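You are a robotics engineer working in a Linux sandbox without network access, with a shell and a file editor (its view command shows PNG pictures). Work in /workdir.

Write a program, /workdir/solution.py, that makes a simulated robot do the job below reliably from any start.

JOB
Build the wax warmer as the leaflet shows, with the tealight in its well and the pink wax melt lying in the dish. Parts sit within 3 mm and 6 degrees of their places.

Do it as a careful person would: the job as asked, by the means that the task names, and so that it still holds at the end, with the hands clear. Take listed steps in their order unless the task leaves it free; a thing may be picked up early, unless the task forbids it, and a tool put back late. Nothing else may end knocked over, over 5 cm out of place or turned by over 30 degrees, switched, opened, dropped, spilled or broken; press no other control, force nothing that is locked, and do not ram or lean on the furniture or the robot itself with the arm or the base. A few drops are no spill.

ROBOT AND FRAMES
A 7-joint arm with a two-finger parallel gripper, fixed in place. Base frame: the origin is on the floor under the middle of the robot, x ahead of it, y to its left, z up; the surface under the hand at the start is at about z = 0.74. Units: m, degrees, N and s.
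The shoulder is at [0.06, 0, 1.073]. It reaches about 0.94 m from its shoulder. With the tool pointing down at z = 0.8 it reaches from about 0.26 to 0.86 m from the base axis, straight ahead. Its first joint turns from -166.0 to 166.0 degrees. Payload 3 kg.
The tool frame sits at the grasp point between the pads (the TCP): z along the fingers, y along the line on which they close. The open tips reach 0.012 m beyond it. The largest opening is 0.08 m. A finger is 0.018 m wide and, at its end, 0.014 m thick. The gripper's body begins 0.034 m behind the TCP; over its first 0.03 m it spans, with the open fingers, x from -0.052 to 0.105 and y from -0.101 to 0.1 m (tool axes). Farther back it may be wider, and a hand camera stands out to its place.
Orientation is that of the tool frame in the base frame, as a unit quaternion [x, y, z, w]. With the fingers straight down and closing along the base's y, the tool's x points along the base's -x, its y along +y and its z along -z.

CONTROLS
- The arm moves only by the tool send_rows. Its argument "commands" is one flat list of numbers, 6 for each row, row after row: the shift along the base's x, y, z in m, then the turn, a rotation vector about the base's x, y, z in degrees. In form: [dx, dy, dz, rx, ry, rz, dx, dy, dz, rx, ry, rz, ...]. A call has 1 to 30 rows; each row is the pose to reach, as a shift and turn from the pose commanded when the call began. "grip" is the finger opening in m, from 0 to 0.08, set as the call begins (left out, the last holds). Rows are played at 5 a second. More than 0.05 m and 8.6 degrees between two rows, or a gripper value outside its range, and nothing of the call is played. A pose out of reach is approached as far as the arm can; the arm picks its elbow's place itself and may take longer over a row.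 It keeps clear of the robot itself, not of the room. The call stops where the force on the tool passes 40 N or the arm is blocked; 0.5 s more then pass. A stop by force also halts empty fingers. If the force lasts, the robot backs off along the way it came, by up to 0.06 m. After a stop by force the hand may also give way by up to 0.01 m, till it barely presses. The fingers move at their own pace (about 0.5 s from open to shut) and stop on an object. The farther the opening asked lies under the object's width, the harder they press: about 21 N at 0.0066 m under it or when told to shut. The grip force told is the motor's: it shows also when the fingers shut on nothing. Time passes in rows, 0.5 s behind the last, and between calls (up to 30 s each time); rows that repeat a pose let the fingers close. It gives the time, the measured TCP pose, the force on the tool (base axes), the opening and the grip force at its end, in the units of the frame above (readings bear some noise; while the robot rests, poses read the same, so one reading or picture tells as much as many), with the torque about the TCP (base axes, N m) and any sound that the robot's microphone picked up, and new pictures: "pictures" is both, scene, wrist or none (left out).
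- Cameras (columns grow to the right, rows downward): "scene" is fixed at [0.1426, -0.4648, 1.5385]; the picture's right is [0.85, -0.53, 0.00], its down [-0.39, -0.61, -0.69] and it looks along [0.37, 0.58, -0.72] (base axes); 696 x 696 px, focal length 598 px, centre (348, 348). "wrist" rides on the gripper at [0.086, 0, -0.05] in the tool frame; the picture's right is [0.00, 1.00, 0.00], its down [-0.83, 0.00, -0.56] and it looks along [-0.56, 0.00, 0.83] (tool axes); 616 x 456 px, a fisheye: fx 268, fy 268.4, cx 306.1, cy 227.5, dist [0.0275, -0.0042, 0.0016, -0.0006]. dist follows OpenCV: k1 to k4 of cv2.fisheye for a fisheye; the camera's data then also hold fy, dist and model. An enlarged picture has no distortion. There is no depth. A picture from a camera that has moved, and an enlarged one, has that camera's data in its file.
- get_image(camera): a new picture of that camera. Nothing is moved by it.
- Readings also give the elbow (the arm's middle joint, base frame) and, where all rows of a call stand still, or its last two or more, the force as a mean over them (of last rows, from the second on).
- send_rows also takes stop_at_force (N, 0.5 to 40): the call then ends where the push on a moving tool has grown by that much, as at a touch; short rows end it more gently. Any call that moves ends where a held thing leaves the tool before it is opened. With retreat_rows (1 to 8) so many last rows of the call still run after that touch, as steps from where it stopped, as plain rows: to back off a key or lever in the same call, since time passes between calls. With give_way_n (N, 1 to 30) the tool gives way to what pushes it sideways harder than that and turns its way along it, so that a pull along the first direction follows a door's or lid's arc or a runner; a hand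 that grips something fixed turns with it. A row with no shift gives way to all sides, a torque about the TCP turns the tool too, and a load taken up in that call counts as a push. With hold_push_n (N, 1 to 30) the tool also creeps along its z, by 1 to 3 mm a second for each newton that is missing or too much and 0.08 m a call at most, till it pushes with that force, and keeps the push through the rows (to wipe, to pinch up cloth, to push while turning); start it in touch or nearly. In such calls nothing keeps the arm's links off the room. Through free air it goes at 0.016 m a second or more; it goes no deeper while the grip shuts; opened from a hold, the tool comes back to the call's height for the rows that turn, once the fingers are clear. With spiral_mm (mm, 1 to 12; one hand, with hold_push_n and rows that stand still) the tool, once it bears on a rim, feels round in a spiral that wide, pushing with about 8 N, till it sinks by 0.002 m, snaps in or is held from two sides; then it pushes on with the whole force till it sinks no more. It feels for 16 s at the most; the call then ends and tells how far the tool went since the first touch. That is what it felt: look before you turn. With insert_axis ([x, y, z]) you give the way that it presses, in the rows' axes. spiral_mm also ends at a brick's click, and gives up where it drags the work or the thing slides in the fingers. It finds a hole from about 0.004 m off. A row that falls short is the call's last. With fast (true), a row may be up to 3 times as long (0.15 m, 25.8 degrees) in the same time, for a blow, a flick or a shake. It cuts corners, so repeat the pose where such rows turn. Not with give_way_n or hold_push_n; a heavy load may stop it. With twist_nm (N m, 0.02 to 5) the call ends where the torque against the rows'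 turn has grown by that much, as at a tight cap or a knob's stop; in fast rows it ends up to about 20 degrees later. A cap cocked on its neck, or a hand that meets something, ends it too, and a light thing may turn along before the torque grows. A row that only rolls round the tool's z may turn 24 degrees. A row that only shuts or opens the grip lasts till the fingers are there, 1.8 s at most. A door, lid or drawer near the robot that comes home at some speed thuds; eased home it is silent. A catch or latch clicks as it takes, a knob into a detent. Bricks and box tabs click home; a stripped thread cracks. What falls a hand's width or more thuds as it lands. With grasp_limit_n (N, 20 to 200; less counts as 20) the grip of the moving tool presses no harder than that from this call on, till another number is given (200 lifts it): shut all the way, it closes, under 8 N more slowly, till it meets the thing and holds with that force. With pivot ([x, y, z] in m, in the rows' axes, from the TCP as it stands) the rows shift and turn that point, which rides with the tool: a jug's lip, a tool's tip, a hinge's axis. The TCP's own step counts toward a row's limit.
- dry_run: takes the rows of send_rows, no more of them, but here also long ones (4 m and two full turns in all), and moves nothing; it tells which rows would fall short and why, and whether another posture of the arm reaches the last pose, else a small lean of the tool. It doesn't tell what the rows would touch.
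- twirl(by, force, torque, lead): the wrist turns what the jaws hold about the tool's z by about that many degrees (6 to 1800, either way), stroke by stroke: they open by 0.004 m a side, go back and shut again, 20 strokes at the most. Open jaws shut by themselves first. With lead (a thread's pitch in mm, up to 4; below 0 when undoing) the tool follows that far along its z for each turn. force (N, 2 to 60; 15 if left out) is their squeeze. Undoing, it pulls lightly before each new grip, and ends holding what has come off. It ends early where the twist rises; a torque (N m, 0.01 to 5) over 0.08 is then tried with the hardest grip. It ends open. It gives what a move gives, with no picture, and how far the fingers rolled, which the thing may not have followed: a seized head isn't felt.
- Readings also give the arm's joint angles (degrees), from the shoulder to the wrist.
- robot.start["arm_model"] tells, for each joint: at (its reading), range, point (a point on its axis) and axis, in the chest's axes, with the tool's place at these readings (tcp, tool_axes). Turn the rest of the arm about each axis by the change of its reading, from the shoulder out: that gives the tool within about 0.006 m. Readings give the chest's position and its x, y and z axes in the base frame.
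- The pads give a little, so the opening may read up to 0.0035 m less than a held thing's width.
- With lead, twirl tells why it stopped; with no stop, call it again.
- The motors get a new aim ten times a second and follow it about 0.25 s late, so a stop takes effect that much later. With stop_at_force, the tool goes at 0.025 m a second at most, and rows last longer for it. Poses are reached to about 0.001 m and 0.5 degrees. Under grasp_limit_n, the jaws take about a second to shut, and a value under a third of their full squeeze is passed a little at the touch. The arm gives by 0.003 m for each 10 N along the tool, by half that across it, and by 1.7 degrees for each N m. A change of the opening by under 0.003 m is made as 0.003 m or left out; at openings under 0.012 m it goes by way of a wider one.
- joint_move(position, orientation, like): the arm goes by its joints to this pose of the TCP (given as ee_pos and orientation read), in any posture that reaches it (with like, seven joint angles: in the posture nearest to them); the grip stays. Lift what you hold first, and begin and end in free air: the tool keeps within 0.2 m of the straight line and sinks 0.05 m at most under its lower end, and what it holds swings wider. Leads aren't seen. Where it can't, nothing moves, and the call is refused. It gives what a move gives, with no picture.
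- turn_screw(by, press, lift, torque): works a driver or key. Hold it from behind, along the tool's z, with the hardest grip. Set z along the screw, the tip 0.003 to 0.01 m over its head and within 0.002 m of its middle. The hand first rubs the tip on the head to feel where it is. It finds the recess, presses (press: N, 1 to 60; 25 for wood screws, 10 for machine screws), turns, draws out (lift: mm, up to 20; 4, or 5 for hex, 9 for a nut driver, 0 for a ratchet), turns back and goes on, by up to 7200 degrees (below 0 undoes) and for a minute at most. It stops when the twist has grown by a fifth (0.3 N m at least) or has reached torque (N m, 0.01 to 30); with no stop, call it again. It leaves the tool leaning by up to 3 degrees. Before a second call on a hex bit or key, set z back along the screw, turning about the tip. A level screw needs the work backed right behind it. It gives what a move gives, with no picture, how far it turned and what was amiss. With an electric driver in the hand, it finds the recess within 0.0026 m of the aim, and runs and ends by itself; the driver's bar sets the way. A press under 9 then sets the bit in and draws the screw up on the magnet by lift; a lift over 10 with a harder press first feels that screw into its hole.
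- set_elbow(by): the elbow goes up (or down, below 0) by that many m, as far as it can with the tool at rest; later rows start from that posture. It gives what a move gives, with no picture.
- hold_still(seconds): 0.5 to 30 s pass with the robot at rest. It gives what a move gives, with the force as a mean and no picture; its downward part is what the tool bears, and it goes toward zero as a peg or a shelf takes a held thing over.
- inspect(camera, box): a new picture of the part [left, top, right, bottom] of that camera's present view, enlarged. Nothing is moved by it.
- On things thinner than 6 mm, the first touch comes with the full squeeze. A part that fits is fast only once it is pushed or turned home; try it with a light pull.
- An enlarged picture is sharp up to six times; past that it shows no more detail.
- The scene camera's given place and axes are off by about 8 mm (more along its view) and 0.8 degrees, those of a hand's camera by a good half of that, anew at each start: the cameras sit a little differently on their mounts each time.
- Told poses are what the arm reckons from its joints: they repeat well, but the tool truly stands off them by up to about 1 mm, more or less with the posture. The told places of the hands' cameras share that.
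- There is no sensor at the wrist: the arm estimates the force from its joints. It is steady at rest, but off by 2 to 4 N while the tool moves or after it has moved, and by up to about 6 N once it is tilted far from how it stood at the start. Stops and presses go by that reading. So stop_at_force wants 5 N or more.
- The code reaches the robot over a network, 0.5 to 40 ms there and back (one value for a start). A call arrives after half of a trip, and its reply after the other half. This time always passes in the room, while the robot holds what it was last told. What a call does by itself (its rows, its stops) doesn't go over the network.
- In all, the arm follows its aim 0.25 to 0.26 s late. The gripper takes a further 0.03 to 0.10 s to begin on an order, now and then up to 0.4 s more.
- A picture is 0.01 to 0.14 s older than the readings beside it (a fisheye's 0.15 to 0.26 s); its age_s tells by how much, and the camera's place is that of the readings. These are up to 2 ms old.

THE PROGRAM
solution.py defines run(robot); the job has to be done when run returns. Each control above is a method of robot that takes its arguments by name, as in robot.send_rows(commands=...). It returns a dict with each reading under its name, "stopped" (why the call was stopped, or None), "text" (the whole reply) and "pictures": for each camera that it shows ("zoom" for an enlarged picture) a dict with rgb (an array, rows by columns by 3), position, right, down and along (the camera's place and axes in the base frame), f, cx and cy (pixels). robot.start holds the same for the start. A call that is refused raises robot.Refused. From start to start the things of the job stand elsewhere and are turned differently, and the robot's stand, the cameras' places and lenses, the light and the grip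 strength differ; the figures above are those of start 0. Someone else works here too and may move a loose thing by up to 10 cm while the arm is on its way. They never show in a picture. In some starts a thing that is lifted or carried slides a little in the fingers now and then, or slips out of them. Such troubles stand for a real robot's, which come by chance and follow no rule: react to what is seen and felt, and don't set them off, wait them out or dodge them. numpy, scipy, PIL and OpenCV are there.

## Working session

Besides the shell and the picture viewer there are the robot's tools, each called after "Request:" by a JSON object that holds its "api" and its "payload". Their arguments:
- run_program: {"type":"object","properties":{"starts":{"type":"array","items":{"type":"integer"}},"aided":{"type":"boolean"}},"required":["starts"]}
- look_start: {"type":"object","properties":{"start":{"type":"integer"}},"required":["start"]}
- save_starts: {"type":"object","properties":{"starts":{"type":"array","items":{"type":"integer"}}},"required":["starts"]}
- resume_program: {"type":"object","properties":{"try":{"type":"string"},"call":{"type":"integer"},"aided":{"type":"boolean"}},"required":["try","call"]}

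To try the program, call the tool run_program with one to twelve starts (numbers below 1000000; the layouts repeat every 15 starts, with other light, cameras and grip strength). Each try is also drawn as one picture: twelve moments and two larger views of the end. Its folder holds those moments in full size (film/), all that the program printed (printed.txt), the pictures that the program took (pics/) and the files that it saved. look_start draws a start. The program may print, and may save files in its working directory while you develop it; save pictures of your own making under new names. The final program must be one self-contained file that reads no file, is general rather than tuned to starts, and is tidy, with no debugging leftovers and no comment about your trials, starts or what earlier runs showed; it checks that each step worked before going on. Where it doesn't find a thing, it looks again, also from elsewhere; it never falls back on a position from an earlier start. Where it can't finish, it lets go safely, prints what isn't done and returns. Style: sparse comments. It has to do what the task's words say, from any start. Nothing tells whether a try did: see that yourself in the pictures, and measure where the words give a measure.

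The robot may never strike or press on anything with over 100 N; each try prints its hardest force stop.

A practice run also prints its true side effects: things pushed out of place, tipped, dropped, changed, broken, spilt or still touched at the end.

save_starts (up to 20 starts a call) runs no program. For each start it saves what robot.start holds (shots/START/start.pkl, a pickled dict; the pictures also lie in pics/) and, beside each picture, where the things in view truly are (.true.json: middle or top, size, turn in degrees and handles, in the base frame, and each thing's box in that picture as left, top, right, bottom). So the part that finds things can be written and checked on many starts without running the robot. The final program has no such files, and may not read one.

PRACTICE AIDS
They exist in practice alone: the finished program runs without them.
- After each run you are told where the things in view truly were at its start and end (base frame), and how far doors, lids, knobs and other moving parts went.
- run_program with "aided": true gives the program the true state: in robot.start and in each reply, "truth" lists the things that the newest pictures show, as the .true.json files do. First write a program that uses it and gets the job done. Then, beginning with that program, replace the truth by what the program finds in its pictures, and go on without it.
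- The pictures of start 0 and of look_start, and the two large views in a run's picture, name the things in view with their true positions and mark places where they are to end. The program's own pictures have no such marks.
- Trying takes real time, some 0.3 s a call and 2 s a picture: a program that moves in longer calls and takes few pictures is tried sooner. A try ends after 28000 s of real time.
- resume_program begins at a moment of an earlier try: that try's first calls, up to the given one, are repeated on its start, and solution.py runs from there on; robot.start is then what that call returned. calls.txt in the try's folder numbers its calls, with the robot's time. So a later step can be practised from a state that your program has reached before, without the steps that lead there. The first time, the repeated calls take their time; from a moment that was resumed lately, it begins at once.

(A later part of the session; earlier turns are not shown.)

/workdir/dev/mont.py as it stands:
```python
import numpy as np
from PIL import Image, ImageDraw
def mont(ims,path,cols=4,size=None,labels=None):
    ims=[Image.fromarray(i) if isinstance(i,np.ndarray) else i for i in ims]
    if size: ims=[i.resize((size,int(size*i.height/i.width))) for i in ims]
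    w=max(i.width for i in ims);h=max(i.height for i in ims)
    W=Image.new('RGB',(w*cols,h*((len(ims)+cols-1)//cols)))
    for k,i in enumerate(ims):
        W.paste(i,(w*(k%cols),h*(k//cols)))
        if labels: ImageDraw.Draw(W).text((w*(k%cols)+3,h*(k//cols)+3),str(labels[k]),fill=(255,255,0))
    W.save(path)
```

```bash
cd /workdir; cat src/e_eyes.py; cat dev/tail.py; cat dev/lib.py
```

```text
class Eyes:
    """The cameras, with the correction of the hand camera's mount."""

    def __init__(self, robot, arm):
        self.robot, self.arm = robot, arm
        self.lens = View(robot.start['pictures']['wrist'])
        self.told_mount = inv(arm.tool) @ self.lens.told
        self.mount = np.eye(4)
        self.margin = 0.004
        self.table_colour = None

    def view(self, picture):
        view = View(picture, self.mount, self.table_colour)
        return view.without_hand(self.arm.tool, self.arm.opening, self.margin)

    def wide(self):
        return self.view(self.robot.get_image(camera='wrist')['pictures']['wrist'])

    def scene(self):
        return View(self.robot.get_image(camera='scene')['pictures']['scene'])

    def close_up(self, points, margin=0.008):
        camera = self.arm.tool @ self.told_mount @ self.mount
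        pixels = self.lens.project(points, camera)
        border = margin * self.lens.focal[0] / norm(np.mean(points, 0) - place_of(camera))
        middle = (pixels.min(0) + pixels.max(0)) / 2
        half = np.maximum(np.ptp(pixels, axis=0) / 2 + border, 55)
        low, high = np.maximum(middle - half, 0), np.minimum(middle + half, self.lens.size)
        corner = np.maximum(abs(low - self.lens.centre), abs(high - self.lens.centre))
        if np.any(high - low < 50) or norm(corner) > 0.95 * self.lens.focal[0]:
            return self.wide()
        reply = self.robot.inspect(camera='wrist', box=[int(v) for v in np.r_[low, high]])
        return self.view(reply['pictures']['zoom'])

    def calibrate(self, fits):
        """Finds the mount under which several views of the foot agree; gives the foot's pose."""
        foot = upright(np.r_[fits[-1].T[:2, 3], TABLE], yaw_of(fits[-1].T))
        spread = np.r_[[0.004] * 3, [0.6] * 3, 0.02, 0.02, 0.0005, 5.0, np.tile([0.0004] * 3 + [0.08] * 3, len(fits))]

        def unpack(u):
            x = u * spread
            return nudge(x[:6]), foot @ upright(x[6:9], x[9]), x[10:].reshape(-1, 6)

        def errors(u):
            mount, T, slack = unpack(u)
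            out = [u]
            for fit, s in zip(fits, slack):
                same = T @ turn('z', 120 * round(wrap(yaw_of(fit.T) - yaw_of(T)) / 120))
                error = fit.misfit(same @ nudge(s), fit.view.told @ mount)[fit.inliers]
                out.append(error / (0.4 * np.sqrt(len(error) / 30)))
            return np.concatenate(out)
        result = least_squares(errors, np.zeros(len(spread)))
        self.mount, foot, slack = unpack(result.x)
        self.margin = 0.0012
        return foot, float(abs(slack[:, :3]).max())



# ---- development tracing ----
import pickle as _pk, sys as _sys, traceback as _tb, time as _time
np.set_printoptions(precision=1, suppress=True, linewidth=200)
_LOG=[]; _FITS=[]; _TRACE=[]; _print=print
def _say(*a): _TRACE.append(' '.join(str(x) for x in a))
def print(*a): _say('SAID',*a); _print(*a)
def _mm(T): return '%s lean %.1f yaw %.0f'%(place_of(T)*1e3,lean_of(T),yaw_of(T))
def _things(r):
    t=r.get('truth')
    return [] if not t else (t['things'] if isinstance(t,dict) else t)
_NAMES={'warmer foot':'foot','tealight':'tealight','dish ring':'ring','wax dish':'dish','wax melt':'melt','post holder':'holder','brass post':'post'}
_H=dict(foot=.022,tealight=.016,ring=.006,dish=.029,melt=.017,holder=.022,post=.085)
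def _png(a): return cv2.imencode('.png',np.asarray(a))[1].tobytes()
class _Rec:
    def __init__(s,r): s.r=r; s.start=r.start; s.Refused=r.Refused; s.keep('start',{},r.start); s.truth={t['name']:t for t in _things(r.start)}; s.p=r.start['ee_pos']
    def keep(s,n,k,rep):
        c=dict(rep); c['pictures']={a:dict(p,rgb=_png(p['rgb'])) for a,p in rep.get('pictures',{}).items()}
        for p in rep.get('pictures',{}).values(): p['call']=len(_LOG)
        _LOG.append((n,k,c))
    def __getattr__(s,n):
        f=getattr(s.r,n)
        def g(**k):
            rep=f(**k); s.keep(n,k,rep)
            for t in _things(rep):
                if t['name']=='brass post' or n=='send_rows': continue
                o=s.truth.get(t['name']); s.truth[t['name']]=t
                if o and (norm(np.subtract(o['centre'],t['centre']))>.003 or abs(wrap(o['yaw']-t['yaw']))>4) and norm(np.subtract(t['centre'],s.p))>.07: _say('  MOVED',t['name'],o['centre'],t['centre'],o['yaw'],t['yaw'],t['tilt'])
            s.p=rep.get('ee_pos',s.p)
            if 'wrist_force' in rep and n not in('inspect','get_image'):
                o={a:b for a,b in k.items() if a not in('commands','insert_axis')}
                ex=[l for l in rep['text'].split('\n') if l.split(':')[0] not in('time','ee_pos','orientation','wrist_force','ft_torque','grip_width','finger_force','joint angles','elbow','chest position','chest axes',"joints allow a turn about the tool's z of") and 'mean' not in l and not l.startswith('truth')]
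                _say('  #%d t%.0f %s'%(len(_LOG)-1,rep['time'],'rows%d'%(len(k['commands'])//6) if 'commands' in k else n),o or '',np.array(rep['ee_pos'])*1e3,'F',np.array(rep['wrist_force']),'w%.1f'%(rep['grip_width']*1e3),' | '.join(ex).replace('the force on the tool changed by as much as was asked','force').replace("; the commanded pose now lies on the row's line, as far along as the tool got",'').replace('; the commanded pose is now the measured one','')[:300])
            return rep
        return g
_view0=View.__init__
def _view(s,picture,*a,**k): _view0(s,picture,*a,**k); s.call=picture.get('call',0)
View.__init__=_view
_fit0=Fit.__init__
def _fit(s,view,model,guess,*a,**k):
    _fit0(s,view,model,guess,*a,**k)
    fr_=_sys._getframe(1); who=fr_.f_code.co_name
    while 'name' not in fr_.f_locals and fr_.f_code.co_name.startswith('<'): fr_=fr_.f_back
    nm=kind(fr_.f_locals.get('name','foot')); who=fr_.f_code.co_name
    fr=k.get('frame',a[2] if len(a)>2 else None)
    rel=' d%s'%((place_of(s.T)-place_of(guess))*1e3) if fr is None else ' inhand d%s r%s'%((place_of(inv(fr)@s.T)-place_of(inv(fr)@guess))*1e3,Rotation.from_matrix((inv(fr)@s.T@inv(guess)@fr)[:3,:3]).as_rotvec(degrees=True))
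    tr=[t for t in _things(_LOG[view.call][2]) if _NAMES.get(t['name'])==nm]; t=None
    if tr:
        c=apply(s.T,[0,0,_H[nm]/2]); t=min(tr,key=lambda t:norm(c-t['centre'])); rel+=' ERR%s tilt%s'%((c-t['centre'])*1e3,t['tilt'])
    _say('    fit%d @%d %s %s %s q%.2f n%d %s%s'%(len(_FITS),view.call,who,nm,'zoom' if view.dist is None else 'wide',s.quality,s.count,_mm(s.T),rel))
    _FITS.append(dict(call=view.call,name=nm,who=who,guess=guess,args=a,kw=k,T=s.T,camera=view.T,free=_png(view.free),colour=view.table_colour,q=s.quality,truth=t,
                      points=np.vstack([e[0] for e in model(apply(inv(s.T),view.eye))]),bad=s.pixels[~s.inliers] if s.count else []))
Fit.__init__=_fit
_tr0=Trouble.__init__
def _tr(s,*a): _tr0(s,*a); _say('TROUBLE',*a)
Trouble.__init__=_tr
def _wrap(cls,n):
    f=getattr(cls,n)
    def g(s,*a,**k):
        _say(n,*[x for x in a if isinstance(x,str) or isinstance(x,list) and x and isinstance(x[0],str)])
        r=f(s,*a,**k)
        if n=='take_stock': _say('   ',{a:[int(x) for x in place_of(T)*1e3] for a,T in s.world.poses.items()},'leaflet',None if s.world.leaflet is None else _mm(s.world.leaflet))
        if n=='calibrate': _say('    mount',place_of(s.eyes.mount)*1e3,Rotation.from_matrix(s.eyes.mount[:3,:3]).as_rotvec(degrees=True)*10,_mm(s.world.poses['foot']))
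        if n=='seated' and not r: _say('NOT SEATED')
        return r
    setattr(cls,n,g)
for _n in ('survey','take_stock','calibrate','find','pick','place','seated','recover','put_down','find_lost','stand_up','turn_over'):
    if hasattr(Builder,_n): _wrap(Builder,_n)
_run=run
def run(robot):
    t0=_time.process_time()
    try: _run(_Rec(robot))
    except Trouble as e: print('Trouble',e)
    except Exception: print(_tb.format_exc()[-600:])
    finally:
        _say('cpu %.0f calls %d'%(_time.process_time()-t0,len(_LOG)))
        if '_REPLAY' in globals(): _print('\n'.join(_TRACE))
        else: _pk.dump((_LOG,_FITS),open('log.pkl','wb')); open('source.txt','w').write(_SOURCE); open('trace.txt','w').write('\n'.join(_TRACE)+'\n')
import glob,sys,pickle,json,time,os
sys.path.insert(0,'/workdir/dev')
from mont import mont
for f in sorted(glob.glob('/workdir/src/*.py')): exec(compile(open(f).read(),f,'exec'))
np.set_printoptions(precision=4,suppress=True,linewidth=170)
def img(v): return np.clip(v.rgb*170,0,255).astype(np.uint8)
def overlay(v,model,T,fit=None):
    im=img(v); im[v.free==0]=(im[v.free==0]*.6+[0,0,70]).astype(np.uint8)
    for P,_,_,_ in model(apply(inv(T),v.eye)):
        for q in np.clip(v.project(apply(T,P)),-999,2000): cv2.circle(im,tuple(int(a*16) for a in q),14,(255,0,0),-1,cv2.LINE_AA,4)
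    if fit is not None and fit.count:
        for q in fit.pixels[~fit.inliers]: cv2.circle(im,tuple(int(a*16) for a in q),18,(0,255,0),-1,cv2.LINE_AA,4)
    return im
NAMES={'warmer foot':'foot','tealight':'tealight','dish ring':'ring','wax dish':'dish','wax melt':'melt','post holder':'holder','brass post':'post'}
def layout(s):
    T={}
    for c in('scene','wrist'):
        for t in json.load(open(f'/workdir/shots/{s%15}/pics/000_{c}.true.json'))['things']:
            if t['name'] in NAMES and (c=='scene' or t['name']!='brass post'): T.setdefault(NAMES[t['name']],[]).append(t)
    T['holder']=[T['post'][1]]
    return T

class FakeRobot:
    def __init__(s,n): s.start=pickle.load(open(f'/workdir/shots/{n}/start.pkl','rb'))
def builder(n):
    b=Builder(FakeRobot(n)); L=layout(n)
    for k in('foot','tealight','ring','dish','melt'):
        t=L[k][0]; b.note(k,upright(t['centre'][:2]+[t['foot_top_z'][0]],t['yaw']+90))
    t=L['holder'][0]; b.note('holder',upright(t['centre'][:2]+[TABLE],t['yaw']))
    b.world.leaflet=find_leaflet(View(b.robot.start['pictures']['scene']))[1]
    return b
def load_run(prefix):
    return pickle.load(open(glob.glob(f'/workdir/runs/{prefix}')[0]+'/log.pkl','rb'))
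def unpng(b): return cv2.imdecode(np.frombuffer(b,np.uint8),cv2.IMREAD_UNCHANGED)
def picture(LOG,i):
    p=list(LOG[i][2]['pictures'].values())[-1]; return dict(p,rgb=unpng(p['rgb']))
def fit_view(LOG,f):
    v=View(picture(LOG,f['call']),table_colour=f['colour']); v.T=f['camera']; v.free=unpng(f['free']); return v
```

```bash
cd /workdir; cat src/f_job.py
```

```text
ORDER = ['tealight', 'post1', 'post2', 'post3', 'ring', 'dish', 'melt']

# edges, edge tolerance, opening to take it, opening to let go, widths when held, what carries it, how deep it goes in
Part = namedtuple('Part', 'edges tolerance opening release widths support depth')
PARTS = {
    'tealight': Part(tealight_edges, 0.0005, 0.06, 0.048, (0.032, 0.041), 'foot', WELL_DEPTH),
    'post': Part(post_edges, 0.0007, 0.034, 0.03, (0.008, 0.015), 'foot', HOLE_DEPTH),
    'ring': Part(ring_edges, 0.0005, 0.044, 0.038, (0.02, 0.031), 'foot', POST_H - POST_SHOULDER),
    'dish': Part(dish_edges, 0.0005, 0.024, 0.016, (0.002, 0.012), 'ring', DISH_SEAT),
    'melt': Part(melt_edges, 0.0012, 0.056, 0.039, (0.027, 0.037), 'dish', DISH_H - DISH_FLOOR),
}
LEVEL = [0.01, 0.01, 0.0002, 0.1, 0.1, 6.0]
HOVER = 0.08


def grip_pose(name, tilt, side=1, deep=True):
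    """The tool's pose in the frame of the part that it holds."""
    if name == 'ring':
        return shift(0, side * (RING_R + RING_BORE) / 2, tip_depth(tilt) + (-0.007 if deep else 0.0012)) @ tilted(tilt)
    if name == 'dish':
        return shift(0, side * 0.0393, DISH_H - 0.0015) @ turn('x', -side * DISH_FLARE) @ tilted(tilt)
    tips = {'tealight': WELL_DEPTH + 0.002, 'post': 0.05, 'melt': 0.006}[kind(name)]
    return shift(z=tips + tip_depth(tilt)) @ tilted(tilt)


class Builder:
    def __init__(self, robot):
        self.robot = robot
        self.arm = Arm(robot)
        self.eyes = Eyes(robot, self.arm)
        self.world = World()
        self.done = []
        self.holes = {}
        self.grip = None
        scene = View(robot.start['pictures']['scene'])
        self.middle = scene.eye + scene.T[:3, 2] * (TABLE - scene.eye[2]) / scene.T[2, 2]

    # Getting about

    def cost(self, tools, opening, touching=(), rise=0.0):
        cost = self.arm.strain(tools) + self.arm.strain(shift(z=rise) @ tools) / 2
        usable = np.isfinite(cost)
        if usable.any():
            room = self.world.room(tools[usable], opening, touching, load=False)
            cost[usable] += np.where(room > 0.002, 5 * (1 - ramp(room, 0.002, 0.03)) ** 2, np.inf)
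        return cost

    def turning(self, tools):
        return abs(self.arm.posture(tools)[3] - self.arm.posture(self.arm.aim)[3])

    def travel(self, goal):
        """Goes up, over and down, drawing back towards the robot where the way is tight."""
        arm, start = self.arm, self.arm.aim
        hang = max(self.world.hang(T, arm.opening) for T in (start, goal))
        floor = max(self.world.tallest(start, goal) + 0.02 + hang, min(start[2, 3], goal[2, 3]))
        ends = self.world.room(np.array([at_height(T, max(floor, T[2, 3])) for T in (start, goal)]), arm.opening)
        wanted = min(0.018, ends.min() - 0.002)

        def drawn_back(T, by):
            out = (place_of(T) - arm.shoulder) * [1, 1, 0]
            return pose(-unit(out) * np.clip(norm(out) - 0.34, 0, by)) @ T
        best = -np.inf, None
        for up, first, last in sorted(itertools.product((0, 0.05, 0.12), (0, 0.06, 0.15), (0, 0.06, 0.15)), key=sum):
            a, b = (at_height(T, max(floor + up, T[2, 3])) for T in (start, goal))
            stops = [start, a, drawn_back(a, first), drawn_back(b, last), b, goal]
            legs = [arm.line(*pair) for pair in zip(stops, stops[1:])]
            path = np.concatenate(legs)
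            room = self.world.room(np.concatenate(legs[1:4]), arm.opening).min()
            room -= 0.002 * np.sum(np.isinf(arm.strain(path)))
            best = max(best, (room, path), key=lambda option: option[0])
            if room >= wanted:
                break
        if best[0] < min(wanted, 0.0):
            raise Trouble('no clear way')
        if not arm.follow(best[1], 0.15 if self.world.held else 0.22):
            raise Trouble('the arm was stopped: ' + arm.reading['stopped'])

    def viewpoints(self, point, distance):
        tilts = np.repeat([0, -12, 12, -25, 25], 24)
        tools = np.concatenate([pose(point) @ spun(np.arange(0, 360, 15)) @ tilted(t) @ shift(z=-distance)
                                for t in tilts[::24]])
        return tools, self.cost(tools, self.arm.opening) + abs(tilts) / 20

    def look_at(self, point, distance=0.11, roll=None):
        tools, cost = self.viewpoints(point, distance)
        cost += self.turning(tools) / 90 if roll is None else abs(self.arm.posture(tools)[3] - roll) / 10
        if np.isinf(cost.min()):
            raise Trouble('no place to look from')
        self.travel(tools[cost.argmin()])

    # Finding things

    def survey(self):
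        """Views of the table from three places and from the fixed camera."""
        world, arm = self.world, self.arm
        scene = self.eyes.scene()
        if world.leaflet is None:
            score, leaflet = find_leaflet(scene)
            world.leaflet = leaflet if score > 0.5 else None
        angles = azimuth(self.middle) + np.array([-28, 0, 28])
        views = []
        for angle in angles if azimuth(place_of(arm.aim)) < angles[1] else angles[::-1]:
            self.travel(upright(heading(angle) * 0.45 + UP * 1.03, angle) @ DOWN)
            views.append(self.eyes.wide())
        self.eyes.table_colour = views[1].table_colour
        return views + [scene]

    def take_stock(self, views, names):
        """Notes each thing where most of the views show it."""
        world = self.world
        score, leaflet = max(map(find_leaflet, views[:-1]), key=lambda s: s[0])
        if score > 0.6:
            world.leaflet = leaflet
        faces = [] if world.leaflet is None else leaflet_face(world.leaflet)
        views = [view.without(faces, 0.005) for view in views]
        for name in names:
            z = TABLE + (REST_H if name == 'ring' else 0)
            found = [(score, T, view) for view in views for score, T in search(view, name, self.middle, 0.62, z)
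                     if 0.25 < norm(T[:2, 3]) < 1.0]
            if found:
                votes = [sum(s for s, other, _ in found if gap(T, other) < 0.04) for _, T, _ in found]
                agreed = [f for f, vote in zip(found, votes) if vote > max(votes) - 1e-6]
                self.note(name, min(agreed, key=lambda f: norm(place_of(f[1]) - f[2].eye))[1])

    def note(self, name, T):
        """Takes down a thing's pose, keeping count of which hole or slot is which."""
        world = self.world
        period = {'holder': 180, 'foot': 120, 'ring': 120}.get(name)
        if period and name in world.poses:
            T = T @ turn('z', period * round(wrap(yaw_of(world.poses[name]) - yaw_of(T)) / period))
        new = name not in world.poses
        world.put(name, T)
        if name == 'holder' and new:
            for i in range(3):
                slot = shift((i - 1) * HOLDER_PITCH, 0, HOLDER_SIZE[2] - HOLDER_DEPTH)
                world.attach(f'post{i + 1}', T @ slot, 'holder')

    def note_rest(self, view):
        poses = self.world.poses
        rest = find_rest(view, poses['ring'])
        if rest is not None and ('rest' not in poses or gap(rest, poses['rest']) > 0.008
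                                 or abs(wrap(yaw_of(rest) - yaw_of(poses['rest']), 180)) > 8):
            poses['rest'] = rest

    def unblocked(self, view, name):
        """The view without the taller things and the load, which may hide part of this one."""
        world = self.world
        top = body_of(name, world.poses[name])[:, 2].max()
        bodies = [body_of(n, T) for n, T in world.poses.items() if n not in (name, 'rest')]
        bodies = [b for b in bodies if b[:, 2].max() > top - 0.002]
        if world.held:
            bodies.append(body_of(world.held[0], self.arm.tool @ world.held[1]))
        return view.without(bodies, 0.002)

    def fit(self, name, view, guess, reach=0.005):
        if name == 'foot':
            free = [i for i in range(3) if i not in self.holes.values()]
            return Fit(view, lambda eye: foot_edges(eye, not self.done, free), guess, LEVEL, reach)
        if name == 'holder':
            return Fit(view, holder_edges, guess, LEVEL, reach, tolerance=0.001)
        if name == 'ring' and name in self.done:
            return Fit(view, lambda eye: ring_edges(eye, holes=False), guess, LEVEL[:5] + [0.01], reach)
        if name == 'ring':
            spread = np.add(LEVEL, [0, 0, 0.004, 1, 1, 0])
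            rough = Fit(view, lambda eye: ring_edges(eye, holes=False), guess, spread, reach)
            turned = find_ring_holes(view, rough.T, np.arange(-60, 60, 1.0))
            return Fit(view, ring_edges, turned, spread, 0.002)
        part = PARTS[name]
        return Fit(view, part.edges, guess, LEVEL, reach, tolerance=part.tolerance)

    def measure(self, name):
        """Measures a thing from where the hand is, also if it has been moved; tells whether it was found."""
        last = self.world.poses[name]

        def close_look(guess, reach):
            view = self.unblocked(self.eyes.close_up(body_of(name, guess), 0.006 + reach), name)
            fit = self.fit(name, view, guess, reach)
            if fit.good(0.6):
                self.note(name, fit.T)
                if name == 'ring' and name not in self.done:
                    self.note_rest(view)
            return fit.good(0.6)
        if close_look(last, 0.005):
            return True
        wide = self.unblocked(self.eyes.wide(), name)
        for _, guess in search(wide, name, place_of(last), 0.14, last[2, 3]):
            if name == 'foot':
                guess = find_foot_holes(wide, guess, bool(self.holes))[1]
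            if close_look(self.fit(name, wide, guess, 0.008).T, 0.005):
                return True
        return False

    def find(self, name):
        """Goes and measures a thing, looking again from elsewhere if need be."""
        for attempt in range(4):
            if name in self.world.poses:
                top = body_of(name, self.world.poses[name])[:, 2].max()
                self.look_at(np.r_[self.world.poses[name][:2, 3], top], 0.12 + 0.04 * (attempt % 2))
                if self.measure(name):
                    return
            if attempt % 2 == 0:
                self.take_stock(self.survey(), [name])
        raise Trouble(f'the {name} was not found')

    def calibrate(self):
        """Measures the foot from all sides, which shows how the hand camera really sits."""
        for _ in range(3):
            views, fits = self.survey(), []
            self.take_stock(views, ['foot', 'holder'])
            if 'foot' not in self.world.poses:
                continue
            for roll in (70, -10, -90, -170):
                self.look_at(place_of(self.world.poses['foot']) + UP * FOOT_H, 0.11, roll)
                wide = self.unblocked(self.eyes.wide(), 'foot')
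                for _, guess in search(wide, 'foot', place_of(self.world.poses['foot']), 0.14)[:1]:
                    guess = find_foot_holes(wide, guess)[1]
                    view = self.unblocked(self.eyes.close_up(body_of('foot', guess)), 'foot')
                    fit = Fit(view, foot_edges, guess, [0.01, 0.01, 0.005, 0.5, 0.5, 6])
                    if fit.good(0.6, 60):
                        fits = [f for f in fits if gap(f.T, fit.T) < 0.02] + [fit]
                        self.note('foot', upright(np.r_[fit.T[:2, 3], TABLE], yaw_of(fit.T)))
            if len(fits) >= 3:
                far = [Fit(view, foot_edges, fits[-1].T, [0.01, 0.01, 0.005, 0.5, 0.5, 1], 0.008) for view in views[:-1]]
                foot, slack = self.eyes.calibrate([f for f in far if f.good(0.6, 60)] + fits)
                self.note('foot', foot)
                if slack < 0.002:
                    for view in views[:-1]:
                        view.T = view.told @ self.eyes.mount
                    return views
        raise Trouble('the foot could not be measured')

    def measure_load(self):
        name, grip = self.world.held[0], self.grip
        part, tool = PARTS[kind(name)], self.arm.tool
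        view = self.eyes.close_up(body_of(name, tool @ grip), 0.01)
        spread = [0.002, 0.001, 0.003, 3, 5, 2]
        fit = Fit(view, part.edges, tool @ grip, spread, 0.004, tool, part.tolerance)
        if not fit.good(0.7):
            view = self.eyes.wide()
            ranges = [np.arange(-0.012, 0.0121, 0.002), [0], np.arange(-0.008, 0.0161, 0.002), [0], np.arange(-40, 41, 4), [0]]
            fit = max([Fit(view, part.edges, T, spread, 0.003, tool, part.tolerance)
                       for T in [tool @ grip, *scan(view, part.edges, tool @ grip, tool, ranges)]], key=lambda f: f.count)
            if fit.good(0.5):
                self.grip = inv(tool) @ fit.T
        if fit.good(0.5):
            self.world.held = name, inv(tool) @ fit.T
        return fit.good(0.5)

    # Planning

    def seats(self, name):
        poses = self.world.poses
        if kind(name) == 'post':
            free = [i for i in range(3) if i not in self.holes.values()]
            places = apply(poses['foot'], hole_places(FOOT_H - HOLE_DEPTH))
            hole = max(free, key=lambda i: norm(places[i, :2]))
            return upright(places[hole]), hole
        support = poses[PARTS[name].support]
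        height = {'tealight': FOOT_H - WELL_DEPTH, 'ring': FOOT_H - HOLE_DEPTH + POST_SHOULDER,
                  'dish': RING_H - DISH_SEAT, 'melt': DISH_FLOOR}[name]
        return upright(place_of(support) + UP * height, yaw_of(support)), None

    def spins(self, name, T, grip):
        """Tool poses that hold a round part at T, the first one facing as the tool now does."""
        now = azimuth(self.arm.aim[:3, 1]) - azimuth((T @ inv(grip))[:3, 1])
        return T @ spun(now + np.arange(0, 360, 10.0)) @ inv(grip)

    def placings(self, name, grip):
        part, seat = PARTS[kind(name)], self.seats(name)[0]
        tools = seat @ spun([0, 120, 240]) @ inv(grip) if name == 'ring' else self.spins(name, seat, grip)
        touching = {'tealight': ['foot'], 'post': ['foot']}.get(kind(name), self.done)
        return tools, self.cost(tools, part.release, touching, part.depth + 0.04)

    def plan(self, name):
        """The best pose to take a part in, and the one to set it down in."""
        T, part = self.world.poses[name], PARTS[kind(name)]
        touching = [name, 'table', 'rest', self.world.parents.get(name)]
        best = np.inf, None, None
        for tilt, side in itertools.product((0, 10, -10, 19, -20, -30, -38), (1, -1) if name in ('ring', 'dish') else (1,)):
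            extra = abs(tilt) / 12
            if extra >= best[0]:
                break
            grip = inv(grip_pose(name, tilt, side))
            picks = self.spins(name, T, grip)
            cost = np.full(len(picks), extra)
            if name == 'ring':
                shallow = self.over_rails(picks, part.opening) | (T[2, 3] < TABLE + 0.009)
                picks[shallow] = picks[shallow] @ grip @ grip_pose(name, tilt, side, deep=False)
                cost += 3 * shallow
            cost += self.cost(picks, part.opening, touching, HOVER) + np.minimum(self.turning(picks) / 20, 0.4)
            places, costs = (None, None) if name == 'ring' else self.placings(name, grip)
            for pick, first in zip(picks, cost):
                if first < best[0]:
                    if name == 'ring':
                        places, costs = self.placings(name, inv(pick) @ T)
                    total = first + costs + abs(self.arm.posture(places)[3] - self.arm.posture(pick)[3]) / 150
                    if total.min() < best[0]:
                        best = total.min(), pick, places[total.argmin()]
        if best[1] is None:
            raise Trouble(f'the {kind(name)} cannot be reached')
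        return best[1:]

    def over_rails(self, tools, opening):
        """Whether fingers that reach below the ring would meet its rest."""
        if 'rest' not in self.world.poses:
            return np.ones(len(tools), bool)
        fingers = np.vstack([box((-0.011, 0.011), (side * 0.012, side * (opening / 2 + 0.016)), (0.004, 0.012), 0.004)
                             for side in (-1, 1)])
        tools = inv(self.world.poses['rest']) @ tools
        p = abs(fingers @ tools[:, :3, :3].swapaxes(1, 2) + tools[:, None, :3, 3])
        return np.any((p[..., 0] < REST_L / 2 + 0.003) & (abs(p[..., 1] - RAIL_OFFSET) < RAIL_W / 2 + 0.003), axis=1)

    # Handling

    def pick(self, name):
        arm, world, part = self.arm, self.world, PARTS[kind(name)]
        thing = world.parents[name] if world.parents.get(name) == 'holder' else name
        if thing not in world.poses:
            self.find(thing)
        arm.open(part.opening)
        pick, _ = self.plan(name)
        for _ in range(6):
            self.travel(shift(z=HOVER) @ pick)
            if not self.measure(thing):
                self.find(thing)
            pick, place = self.plan(name)
            if gap(shift(z=HOVER) @ pick, arm.aim) > 0.02 or turn_size(pick, arm.aim) > 5:
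                continue
            T = world.poses[name]
            above = body_of(name, T)[:, 2].max() + 0.008 + world.hang(pick, part.opening)
            arm.move(at_height(pick, above))
            if self.measure(thing) and gap(world.poses[name], T) < 0.004:
                pick = pose((place_of(world.poses[name]) - place_of(T)) * [1, 1, 0]) @ pick
                break
            pick, _ = self.plan(name)
        else:
            raise Trouble(f'the {kind(name)} would not stay in one place')
        arm.move(at_height(pick, above))
        if arm.feel(pick) > 0.002:
            raise Trouble(f'the fingers met something on the way to the {kind(name)}')
        arm.shut()
        if not part.widths[0] < arm.opening < part.widths[1]:
            raise Trouble(f'the fingers did not close on the {kind(name)}')
        self.grip = inv(pick) @ world.poses[name]
        world.held = name, self.grip
        world.forget(name)
        arm.least_width = part.widths[0] * 0.7
        arm.rise(0.025, 0.04)
        return place

    def place(self, name, goal):
        arm, world, part = self.arm, self.world, PARTS[kind(name)]
        for _ in range(6):
            self.travel(shift(z=part.depth + 0.03) @ goal)
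            if not self.measure(part.support):
                self.find(part.support)
            self.measure_load()
            tools, cost = self.placings(name, world.held[1])
            cost += self.turning(tools) / 20
            if np.isinf(cost.min()):
                raise Trouble(f'the place for the {kind(name)} cannot be reached')
            goal = tools[cost.argmin()]
            if gap(shift(z=part.depth + 0.03) @ goal, arm.aim) > 0.02 or turn_size(goal, arm.aim) > 8:
                continue
            arm.move(shift(z=part.depth + 0.008) @ goal, 0.05)
            self.measure(part.support)
            self.measure_load()
            tools, _ = self.placings(name, world.held[1])
            goal = tools[turn_size(tools, arm.aim).argmin()]
            if gap(shift(z=part.depth + 0.008) @ goal, arm.aim) < 0.004:
                break
        else:
            raise Trouble(f'the {kind(name)} could not be lined up')
        arm.move(shift(z=part.depth + 0.004) @ goal, 0.05)
        arm.feel(shift(z=-0.003) @ goal)
        if arm.tool[2, 3] - goal[2, 3] > min(0.004, part.depth / 2) and kind(name) in ('tealight', 'post'):
            arm.rest(3, hold_push_n=8, spiral_mm=3, insert_axis=[0, 0, -1])
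        if arm.tool[2, 3] - goal[2, 3] > min(0.006, part.depth * 0.7):
            raise Trouble(f'the {kind(name)} did not go in')
        seat, hole = self.seats(name)
        arm.open(part.release)
        world.held = None
        world.attach(name, seat, 'foot')
        if hole is not None:
            self.holes[name] = hole
        top = body_of(name, seat)[:, 2].max()
        arm.move(at_height(arm.aim, top + 0.045), 0.08)

    def seated(self, name):
        """Whether the picture shows the part in its place."""
        seat, part = self.world.poses[name], PARTS[kind(name)]
        view = self.eyes.close_up(body_of(name, seat))
        model = {'post': lambda eye: post_edges(eye, HOLE_DEPTH),
                 'tealight': lambda eye: tealight_edges(eye, sunk=True)}.get(kind(name), part.edges)
        spread = {'post': [0.0005, 0.0005, 0.004, 1, 1, 1], 'ring': [0.003, 0.003, 0.003, 3, 3, 3],
                  'dish': [0.003, 0.003, 0.003, 3, 3, 3]}.get(kind(name), LEVEL)
        fit = Fit(view, model, seat, spread, 0.004, tolerance=part.tolerance)
        return fit.good(0.5) and gap(fit.T, seat) < 0.0025 and lean_of(fit.T) < 4

    def build(self):
        self.take_stock(self.calibrate(), ['holder', 'tealight', 'ring', 'dish', 'melt'])
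        for name in ORDER:
            self.place(name, self.pick(name))
            if not self.seated(name):
                pass
            self.done.append(name)
        self.arm.rise(0.08)


def run(robot):
    Builder(robot).build()
```

View /workdir/start0/pics/000_scene.png

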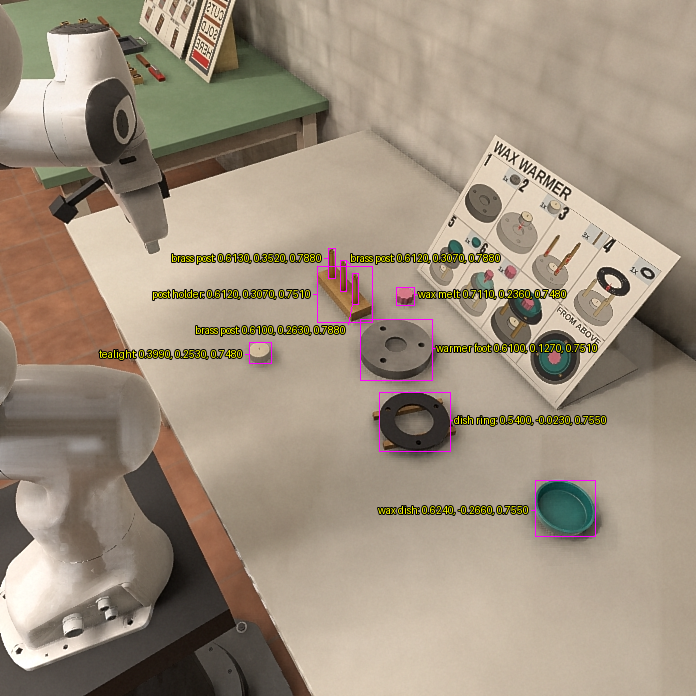

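```bash
cd /workdir; ls runs; ls runs/009_start0; cat dev/sum.sh dev/show.py dev/replay.py dev/ed.py dev/mont.py; cat runs/009_start0/trace.txt | cut -c1-220 | sed -n 1,140p
```

```text
002_start7
003_start7
004_start7
007_start7
009_start0
009_start1
009_start2
009_start3
009_start4
009_start5
calls.txt
film
film.png
log.pkl
pics
printed.txt
solution.py
source.txt
trace.txt
#!/bin/bash
for d in "$@"; do for r in /workdir/runs/$d*; do echo "== $r"; grep -E "MOVED|TROUBLE|SAID|NOT |^find|^recover|^put_down|^survey .+|sound|left the|leaves|slid|blocked|short|spiral|^cpu" $r/trace.txt | cut -c1-${W:-170}; done; done
# show.py RUN fitnumbers... | cN (picture of call N)
exec(open('/workdir/dev/lib.py').read())
ims=[];labels=[]
for a in sys.argv[1:]:
    if 'start' in a: LOG,F=load_run(a); continue
    if a[0]=='c': ims.append(picture(LOG,int(a[1:]))['rgb']); labels.append(a); continue
    f=F[int(a)]; v=fit_view(LOG,f); im=picture(LOG,f['call'])['rgb'].copy(); im[v.free==0]=(im[v.free==0]*.75+[0,0,50]).astype(np.uint8)
    for q in np.clip(v.project(apply(f['T'],f['points'])),-999,2000): cv2.circle(im,tuple(int(a*16) for a in q),16,(255,0,0),-1,cv2.LINE_AA,4)
    for q in f['bad']: cv2.circle(im,tuple(int(a*16) for a in q),20,(0,255,0),-1,cv2.LINE_AA,4)
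    ims.append(im); labels.append('%s q%.2f'%(a,f['q']))
c=min(len(ims),3 if len(ims)<=6 else 4); mont(ims,'/workdir/a.png',c,min(600,1500//c),labels)
# replay.py RUN [-c]: plays the logged replies to the run's source (or the current solution.py)
import sys,glob,pickle
import numpy as np, cv2
run_dir=glob.glob(f'/workdir/runs/{sys.argv[1]}')[0]
LOG,_=pickle.load(open(run_dir+'/log.pkl','rb'))
class Stop(BaseException): pass
def load(i):
    rep=dict(LOG[i][2]); rep['pictures']={a:dict(p,rgb=cv2.imdecode(np.frombuffer(p['rgb'],np.uint8),-1)) for a,p in rep['pictures'].items()}
    return rep
class Robot:
    class Refused(Exception): pass
    def __init__(s): s.i=0; s.start=load(0)
    def __getattr__(s,n):
        def g(**k):
            s.i+=1
            if s.i>=len(LOG) or LOG[s.i][0]!=n or s.i==globals().get('UNTIL'): print('DIVERGED at',s.i,n,file=sys.stderr); raise Stop
            return load(s.i)
        return g
G={'_REPLAY':1}
exec(compile(open('/workdir/solution.py').read() if '-c' in sys.argv else open(run_dir+'/source.txt').read(),'solution','exec'),G)
if __name__=='__main__':
    try: G['run'](Robot())
    except Stop: pass
def sub(f,a,b):
    f='/workdir/src/'+{'a':'a_geometry.py','b':'b_view.py','c':'c_search.py','d':'d_arm.py','e':'e_eyes.py','f':'f_job.py','t':'../dev/tail.py'}[f]
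    s=open(f).read(); assert s.count(a)==1,(f,s.count(a),a); open(f,'w').write(s.replace(a,b))
import numpy as np
from PIL import Image, ImageDraw
def mont(ims,path,cols=4,size=None,labels=None):
    ims=[Image.fromarray(i) if isinstance(i,np.ndarray) else i for i in ims]
    if size: ims=[i.resize((size,int(size*i.height/i.width))) for i in ims]
    w=max(i.width for i in ims);h=max(i.height for i in ims)
    W=Image.new('RGB',(w*cols,h*((len(ims)+cols-1)//cols)))
    for k,i in enumerate(ims):
        W.paste(i,(w*(k%cols),h*(k//cols)))
        if labels: ImageDraw.Draw(W).text((w*(k%cols)+3,h*(k//cols)+3),str(labels[k]),fill=(255,255,0))
    W.save(path)
calibrate
survey
  #2 t3 rows10  [ 311.9  324.6 1030. ] F [ 0.6 -0.7  0.8] w80.2 
  #4 t6 rows9  [ 427.5  140.1 1030.5] F [ 0.2 -0.2 -0.7] w80.2 
  #6 t8 rows9  [ 442.9  -77.8 1030.4] F [ 2.6 -0.8 -0.8] w80.2 
take_stock ['foot', 'holder']
    {'foot': [578, 124, 740], 'holder': [620, 305, 740], 'post1': [620, 260, 746], 'post2': [620, 305, 746], 'post3': [620, 350, 746]} leaflet [810.3  71.3 740. ] lean 0.0 yaw -100
  #8 t14 rows11  [577.6 124.7 871.7] F [ 1.2 -0.6 -0.7] w80.2 
    fit0 @10 calibrate foot zoom q0.91 n189 [605.7 126.7 749.3] lean 0.6 yaw 85 d[-3.9  4.8  9.3] ERR[-4.2 -0.2  9.3] tilt0
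  #11 t18 rows14  [605.  127.2 872.3] F [ 1.  -0.2  1.2] w80.2 
    fit1 @13 calibrate foot zoom q0.87 n185 [610.2 121.6 749.3] lean 0.7 yaw 85 d[-4.4 -0.9  9.3] ERR[ 0.1 -5.3  9.3] tilt0
  #14 t22 rows16  [609.8 121.7 872. ] F [1.1 0.5 0.8] w80.2 
    fit2 @16 calibrate foot zoom q0.19 n45 [611.   84.6 740.9] lean 0.4 yaw 27 d[ 0.6 -1.1  0.9] ERR[  1.  -42.5   0.9] tilt0
  #17 t26 rows14  [610.2 121.9 872.1] F [ 2.1 -0.3 -0.2] w80.2 
    fit3 @19 calibrate foot zoom q0.20 n48 [636.2 137.5 746.5] lean 0.2 yaw 115 d[-0.3 -0.2  6.5] ERR[26.2 10.5  6.5] tilt0
survey
  #21 t30 rows16  [505.8  -1.3 970. ] F [ 0.5 -0.2  0.4] w80.2 
  #22 t33 rows12  [ 443.   -76.7 1029.8] F [ 0.6 -0.2 -0.6] w80.2 
  #24 t35 rows9  [ 427.7  140.1 1030. ] F [ 1.   0.4 -1.3] w80.2 
  #26 t38 rows9  [ 311.2  324.9 1030.1] F [0.8 0.3 0.9] w80.2 
take_stock ['foot', 'holder']
    {'foot': [627, 104, 740], 'holder': [618, 309, 740], 'post1': [618, 264, 746], 'post2': [618, 309, 746], 'post3': [618, 354, 746]} leaflet [810.2  70.4 740. ] lean 0.0 yaw -99
  #28 t45 rows18  [626.9 104.6 872.1] F [1.2 0.6 0.4] w80.2 
    fit4 @30 calibrate foot zoom q0.78 n188 [605.6 127.  748.9] lean 0.5 yaw 85 d[-1.6  3.7  8.9] ERR[-4.3  0.1  8.9] tilt0
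  #31 t49 rows16  [605.6 127.6 871.9] F [ 2.2 -1.9  0.9] w80.2 
    fit5 @33 calibrate foot zoom q0.87 n186 [611.6 121.3 749. ] lean 0.6 yaw 85 d[-3.8 -1.6  9. ] ERR[ 1.5 -5.6  9. ] tilt0
  #34 t52 rows14  [611.7 121.9 872. ] F [ 2.6  0.1 -1.6] w80.2 
    fit6 @36 calibrate foot zoom q0.93 n198 [617.1 126.1 748.9] lean 0.5 yaw 85 d[ 1.2 -4.9  8.9] ERR[ 7.1 -1.   8.9] tilt0
  #37 t56 rows14  [616.7 126.1 871.9] F [-0.3 -0.6  0.2] w80.2 
    fit7 @39 calibrate foot zoom q0.19 n45 [654.5 151.4 744.4] lean 0.3 yaw 25 d[3.2 2.4 4.4] ERR[44.5 24.4  4.4] tilt0
    fit8 @23 calibrate foot wide q0.95 n179 [609.3 120.7 748.6] lean 0.6 yaw 86 d[-7.9 -5.3 -0.3] ERR[-0.7 -6.2  8.6] tilt0
    fit9 @25 calibrate foot wide q0.92 n174 [612.9 121.9 750. ] lean 0.7 yaw 86 d[-4.2 -4.2  1.1] ERR[ 2.8 -5.2 10. ] tilt0
    fit10 @27 calibrate foot wide q0.99 n185 [612.9 121.  753.3] lean 0.4 yaw 85 d[-4.2 -5.1  4.4] ERR[ 2.9 -6.  13.3] tilt0
    mount [ 3.4 -1.4  9. ] [4.2 4.7 1.4] [611.4 127.3 740.1] lean 0.0 yaw -35
take_stock ['holder', 'tealight', 'ring', 'dish', 'melt']
    {'foot': [611, 127, 740], 'holder': [609, 311, 740], 'post1': [609, 266, 746], 'post2': [609, 311, 746], 'post3': [609, 356, 746], 'tealight': [398, 253, 740], 'ring': [539, -26, 752], 'dish': [629, -269, 740], 'melt
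pick tealight
  #40 t63 rows2 {'grip': 0.06} [616.7 126.1 871.9] F [-0.6 -0.6  0.3] w60.0 
  #41 t67 rows17  [431.8 234.4 864.6] F [1. 0. 0.] w60.0 
  #42 t69 rows6  [398.9 254.5 842. ] F [ 0.4 -0.6 -1.2] w60.0 
    fit11 @43 fit tealight zoom q0.70 n68 [400.6 253.5 740. ] lean 0.0 yaw -2 d[1.7 0.1 0. ] ERR[1.6 0.5 0. ] tilt0
  #44 t71 rows8  [400.8 254.2 777. ] F [ 0.7 -0.2  0.9] w60.0 
    fit12 @45 fit tealight zoom q0.94 n91 [400.3 253.7 740. ] lean 0.1 yaw 0 d[-0.3  0.2 -0. ] ERR[ 1.3  0.7 -0. ] tilt0
  #46 t72 rows3  [400.8 254.1 777. ] F [ 0.6 -0.3  0.9] w60.0 
  #47 t74 rows4 {'stop_at_force': 7.0} [400.5 254.2 761.5] F [1.1 0.4 0.4] w60.0 
  #48 t75 rows4 {'grip': 0.0} [400.5 254.2 761.5] F [1.2 0.5 0.4] w36.5 
  #49 t77 rows8  [399.7 254.4 786.5] F [1.1 0.3 0. ] w36.5 
place tealight
  #50 t82 rows18  [611.  128.1 813.9] F [ 0.6 -0.5  0.8] w36.5 
    fit13 @51 fit foot zoom q0.88 n123 [611.4 127.2 740.1] lean 0.0 yaw -35 d[-0.  -0.1  0. ] ERR[1.4 0.2 0.1] tilt0
    fit14 @52 measure_load tealight zoom q0.87 n66 [611.4 128.3 792.4] lean 1.1 yaw -30 inhand d[-0.3  0.1  0.1] r[-1.1 -0.1 -0.1] ERR[1.3 0.1 0.3] tilt0
  #53 t84 rows7  [610.9 128.3 791.7] F [-0.8 -0.4  0.3] w36.5 
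    fit15 @54 fit foot wide q0.85 n111 [611.2 127.  740.1] lean 0.0 yaw -35 d[-0.2 -0.3 -0. ] ERR[ 1.2 -0.   0.1] tilt0
    fit16 @55 measure_load tealight zoom q0.96 n73 [612.  127.7 769.7] lean 2.9 yaw -30 inhand d[-1.  -0.3  0.4] r[ 0.3 -2.4  0. ] ERR[ 2.6 -0.2 -0.3] tilt1
  #56 t85 rows4  [611.2 127.4 788.1] F [ 0.7 -0.5 -1. ] w36.5 
  #57 t86 rows2 {'stop_at_force': 7.0} [612.6 127.7 780.3] F [ 2.3 -2.2  0.9] w36.5 stopped in row 2: force
  #58 t88 rows2 {'grip': 0.048} [610.8 127.6 779.9] F [0.  0.  0.7] w47.5 
  #59 t90 rows7  [611.  127.6 817.1] F [ 1.2 -1.9  1.1] w47.5 
seated tealight
    fit17 @60 seated tealight zoom q0.88 n63 [610.8 127.3 756.4] lean 0.0 yaw -37 d[-0.4  0.3  0.3] ERR[0.8 0.3 0.4] tilt0
pick post1
  #61 t91 rows2 {'grip': 0.034} [611.  127.6 817.1] F [ 1.3 -2.   1.1] w33.4 
  #62 t93 rows10  [609.  267.1 888. ] F [1.3 0.  0.8] w33.4 
    fit18 @63 fit holder zoom q0.86 n91 [612.7 310.1 739.7] lean 0.1 yaw 88 d[ 3.1 -1.3 -0.3] ERR[ 0.7  3.1 -0.3] tilt0
  #64 t95 rows6  [610.3 266.2 850.7] F [0.7 0.1 1.2] w33.4 
    fit19 @65 fit holder zoom q0.86 n89 [613.1 311.4 739.5] lean 0.2 yaw 88 d[ 0.4  1.3 -0.2] ERR[ 1.1  4.4 -0.5] tilt0
  #66 t96 rows3  [610.7 267.  850.8] F [0.9 0.  0.2] w33.4 
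  #67 t99 rows7 {'stop_at_force': 7.0} [611.3 266.7 807.7] F [-0.4 -0.4  0.5] w33.4 
  #68 t100 rows4 {'grip': 0.0} [611.3 266.6 807.8] F [ 0.2 -0.6  0.6] w11.8 
  #69 t102 rows8  [611.2 267.3 832.5] F [ 0.2 -0.5 -0.9] w11.8 
place post1
  #70 t106 rows15  [649.1 101.7 853.8] F [ 1.6 -0.9 -1.2] w11.8 
    fit20 @71 fit foot wide q0.80 n148 [611.1 127.1 740.1] lean 0.0 yaw -35 d[-0.1  0.2 -0. ] ERR[1.1 0.1 0.1] tilt0
    fit21 @72 measure_load post zoom q0.98 n122 [647.3 101.3 791.8] lean 0.8 yaw 58 inhand d[ 2.  -0.2 -0.1] r[ 0.   0.8 -0.1] ERR[ 2.9  0.4 -0.7] tilt0
  #73 t108 rows7  [649.5 101.7 832.2] F [ 1.2 -0.2  0.7] w11.8 
    fit22 @74 fit foot wide q0.82 n139 [611.5 126.9 740.1] lean 0.1 yaw -35 d[ 0.4 -0.2  0. ] ERR[ 1.5 -0.1  0.1] tilt0
    fit23 @75 measure_load post zoom q0.95 n119 [648.6 101.4 769.9] lean 0.2 yaw 58 inhand d[ 1.9 -0.3  0.3] r[ 0.   0.9 -0.1] ERR[ 2.7  0.4 -0.6] tilt1
  #76 t109 rows3  [649.4 101.8 828.4] F [ 0.5 -0.4  0.3] w11.8 
  #77 t110 rows5 {'stop_at_force': 7.0} [649.9 101.8 823.6] F [ 1.2 -0.5  0.7] w11.8 stopped in row 3: force
  #78 t117 rows3 {'hold_push_n': 8, 'spiral_mm': 3} [653.2 101.1 808.1] F [-0.4 -1.   0.9] w11.8 the tool went since the first touch: [0.003, -0.0005, -0.0155] | stopped in row 3: it sank and bears again, or is held from
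  #79 t118 rows2 {'grip': 0.03} [653.2 101.2 808.1] F [ 0.  -0.8  0.3] w29.6 
  #80 t121 rows9  [653.6 101.6 877.2] F [ 0.  -1.3 -0.6] w29.6 
seated post1
    fit24 @81 seated post zoom q1.00 n164 [649.5 100.9 745.7] lean 0.7 yaw 0 d[ 0.1  0.  -1.5] ERR[ 2.   0.  -0.9] tilt0
pick post2
  #82 t122 rows2 {'grip': 0.034} [653.6 101.6 877.1] F [ 0.2 -1.1 -0.8] w33.8 
  #83 t124 rows9  [612.7 311.7 887.6] F [ 1.  -0.2 -1.1] w33.8 
    fit25 @84 fit holder zoom q1.00 n120 [612.  308.2 739.7] lean 0.2 yaw 87 d[-1.1 -3.2  0.1] ERR[ 1.  -0.8 -0.3] tilt0
  #85 t126 rows6  [612.2 308.5 850.9] F [2.8 0.4 0.1] w33.8 
    fit26 @86 fit holder zoom q0.99 n118 [611.9 308.3 739.7] lean 0.1 yaw 87 d[-0.1  0.1  0.1] ERR[ 0.9 -0.7 -0.3] tilt0
  #87 t127 rows3  [612.2 308.5 850.9] F [2.7 0.6 0.1] w33.8 
  #88 t130 rows7 {'stop_at_force': 7.0} [611.9 308.6 807.3] F [ 1.6 -1.1 -0.4] w33.8 
  #89 t131 rows4 {'grip': 0.0} [611.9 308.7 807.4] F [ 1.5 -0.7 -0.2] w11.8 
  #90 t133 rows8  [611.8 308.8 832.6] F [ 1.8 -0.9  0.3] w12.2 
place post2
  #91 t137 rows15  [614.7 172.8 854.1] F [ 1.1 -0.5 -1.4] w12.2 
    fit27 @92 fit foot wide q0.78 n119 [611.7 126.2 740.3] lean 0.1 yaw -34 d[ 0.2 -0.7  0.1] ERR[ 1.7 -0.8  0.3] tilt0
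    fit28 @93 measure_load post zoom q0.93 n145 [616.4 172.9 792.1] lean 0.7 yaw 127 inhand d[-0.4 -1.9  0.1] r[-0.2  0.6 -0.2] ERR[ 1.8  2.3 -0.4] tilt0
  #94 t139 rows7  [613.7 171.8 831.9] F [ 1.5 -1.2 -0.4] w12.2 
    fit29 @95 fit foot wide q0.82 n106 [611.7 126.8 740.3] lean 0.1 yaw -35 d[0.  0.6 0.1] ERR[ 1.8 -0.2  0.3] tilt0
    fit30 @96 measure_load post zoom q0.95 n124 [614.7 172.4 770. ] lean 0.9 yaw 127 inhand d[-0.3 -1.  -0.1] r[-0.2  1.3 -0.3] ERR[ 2.   1.9 -0.5] tilt1
  #97 t140 rows3  [614.7 171.4 827.9] F [ 0.5 -1.4 -0.3] w12.2 
  #98 t142 rows5 {'stop_at_force': 7.0} [614.  172.5 810.6] F [ 0.6  0.  -0.8] w12.2 stopped in row 5: force
  #99 t143 rows2 {'grip': 0.03} [614.4 171.  811.7] F [ 0.6 -2.3  0.7] w30.0 
  #100 t145 rows9  [614.3 171.9 878. ] F [ 1.4 -0.7  0.5] w30.0 
seated post2
    fit31 @101 seated post zoom q1.00 n161 [615.3 173.3 745.6] lean 1.0 yaw 0 d[-0.4  0.7 -1.7] ERR[ 1.4  1.  -0.9] tilt0
pick post3
  #102 t146 rows2 {'grip': 0.034} [614.3 171.9 878. ] F [ 1.5 -0.6  0.4] w33.8 
  #103 t149 rows10  [615.  353.5 888.8] F [ 1.6 -1.   0.7] w33.8 
    fit32 @104 fit holder zoom q1.00 n128 [612.1 308.3 740.4] lean 0.1 yaw 87 d[0.2 0.  0.7] ERR[ 1.1 -0.7  0.4] tilt0
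  #105 t151 rows6  [614.9 353.2 851.8] F [0.3 1.  0.9] w33.8 
    fit33 @106 fit holder wide q1.00 n127 [611.8 308.2 739.8] lean 0.1 yaw 87 d[-0.3 -0.1 -0.6] ERR[ 0.8 -0.8 -0.2] tilt0
  #107 t152 rows3  [614.9 353.3 852. ] F [0.4 0.9 1. ] w33.8 
  #108 t154 rows7 {'stop_at_force': 7.0} [614.6 353.6 809. ] F [ 1.2 -0.1  1.4] w33.8 
  #109 t156 rows4 {'grip': 0.0} [614.5 353.7 808.8] F [1.2 0.9 1.2] w12.2 
  #110 t158 rows8  [614.7 352.9 833.7] F [ 1.8  0.2 -0.8] w11.4 
place post3
  #111 t162 rows18  [570.5 107.2 854.7] F [-1.3 -1.4 -0.5] w11.4 
    fit34 @112 fit foot zoom q0.91 n62 [611.1 126.6 740.3] lean 0.1 yaw -35 d[-0.6 -0.1 -0.1] ERR[ 1.1 -0.3  0.3] tilt0
    fit35 @113 measure_load post zoom q0.84 n106 [572.4 107.  784.7] lean 0.2 yaw 67 inhand d[-2.  -0.8  7.4] r[ 0.1 -0.3 -0.2] ERR[2.3 0.1 4.2] tilt0
  #114 t164 rows4  [568.4 107.1 840.7] F [ 2.  -1.5  0.5] w11.4 
    fit36 @115 fit foot zoom q0.88 n45 [610.8 127.4 739.9] lean 0.1 yaw -34 d[-0.3  0.7 -0.3] ERR[ 0.8  0.4 -0.1] tilt0
    fit37 @116 measure_load post zoom q0.82 n100 [569.1 106.9 776.1] lean 1.8 yaw 67 inhand d[-1.2 -0.7  2. ] r[-0.1  1.3 -0.2] ERR[3.4 1.2 9.5] tilt0
  #117 t166 rows9  [566.4 107.2 856.9] F [ 0.7 -1.2  0.8] w11.4 
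    fit38 @118 fit foot zoom q0.88 n60 [611.4 126.9 740.3] lean 0.1 yaw -35 d[ 0.6 -0.5  0.4] ERR[ 1.4 -0.1  0.3] tilt0
    fit39 @119 measure_load post zoom q0.83 n101 [568.5 107.8 791.4] lean 0.7 yaw 67 inhand d[-0.9 -0.4  3. ] r[-0.   1.8 -0.2] ERR[3.  0.8 8.8] tilt1
  #120 t168 rows7  [567.3 106.5 836.3] F [ 2.  -1.2 -0.3] w11.4 
    fit40 @121 fit foot zoom q0.90 n47 [611.1 127.2 740.2] lean 0.1 yaw -35 d[-0.3  0.3 -0.1] ERR[1.1 0.2 0.2] tilt0
    fit41 @122 measure_load post zoom q0.81 n98 [571.1 107.9 772.1] lean 1.3 yaw 67 inhand d[-2.  -0.   1.7] r[-0.   0.4 -0.1] ERR[3.2 0.5 9.6] tilt2
  #123 t170 rows3  [567.5 106.5 831.2] F [ 1.7 -0.1 -1. ] w11.4 
  #124 t171 rows5 {'stop_at_force': 7.0} [567.6 107.1 821.3] F [ 2.  -0.5 -0.2] w11.4 stopped in row 4: force
  #125 t188 rows3 {'hold_push_n': 8, 'spiral_mm': 3} [568.5 104.9 818.7] F [0.  3.1 8.7] w11.4 the tool went since the first touch: [0.0003, -0.0018, -0.0018]
TROUBLE the post did not go in
SAID Trouble the post did not go in
cpu 19 calls 126
```

```bash
cd /workdir; python3 dev/show.py 009_start0 18 19 25 2 37 23
```

```text
(no output)
```

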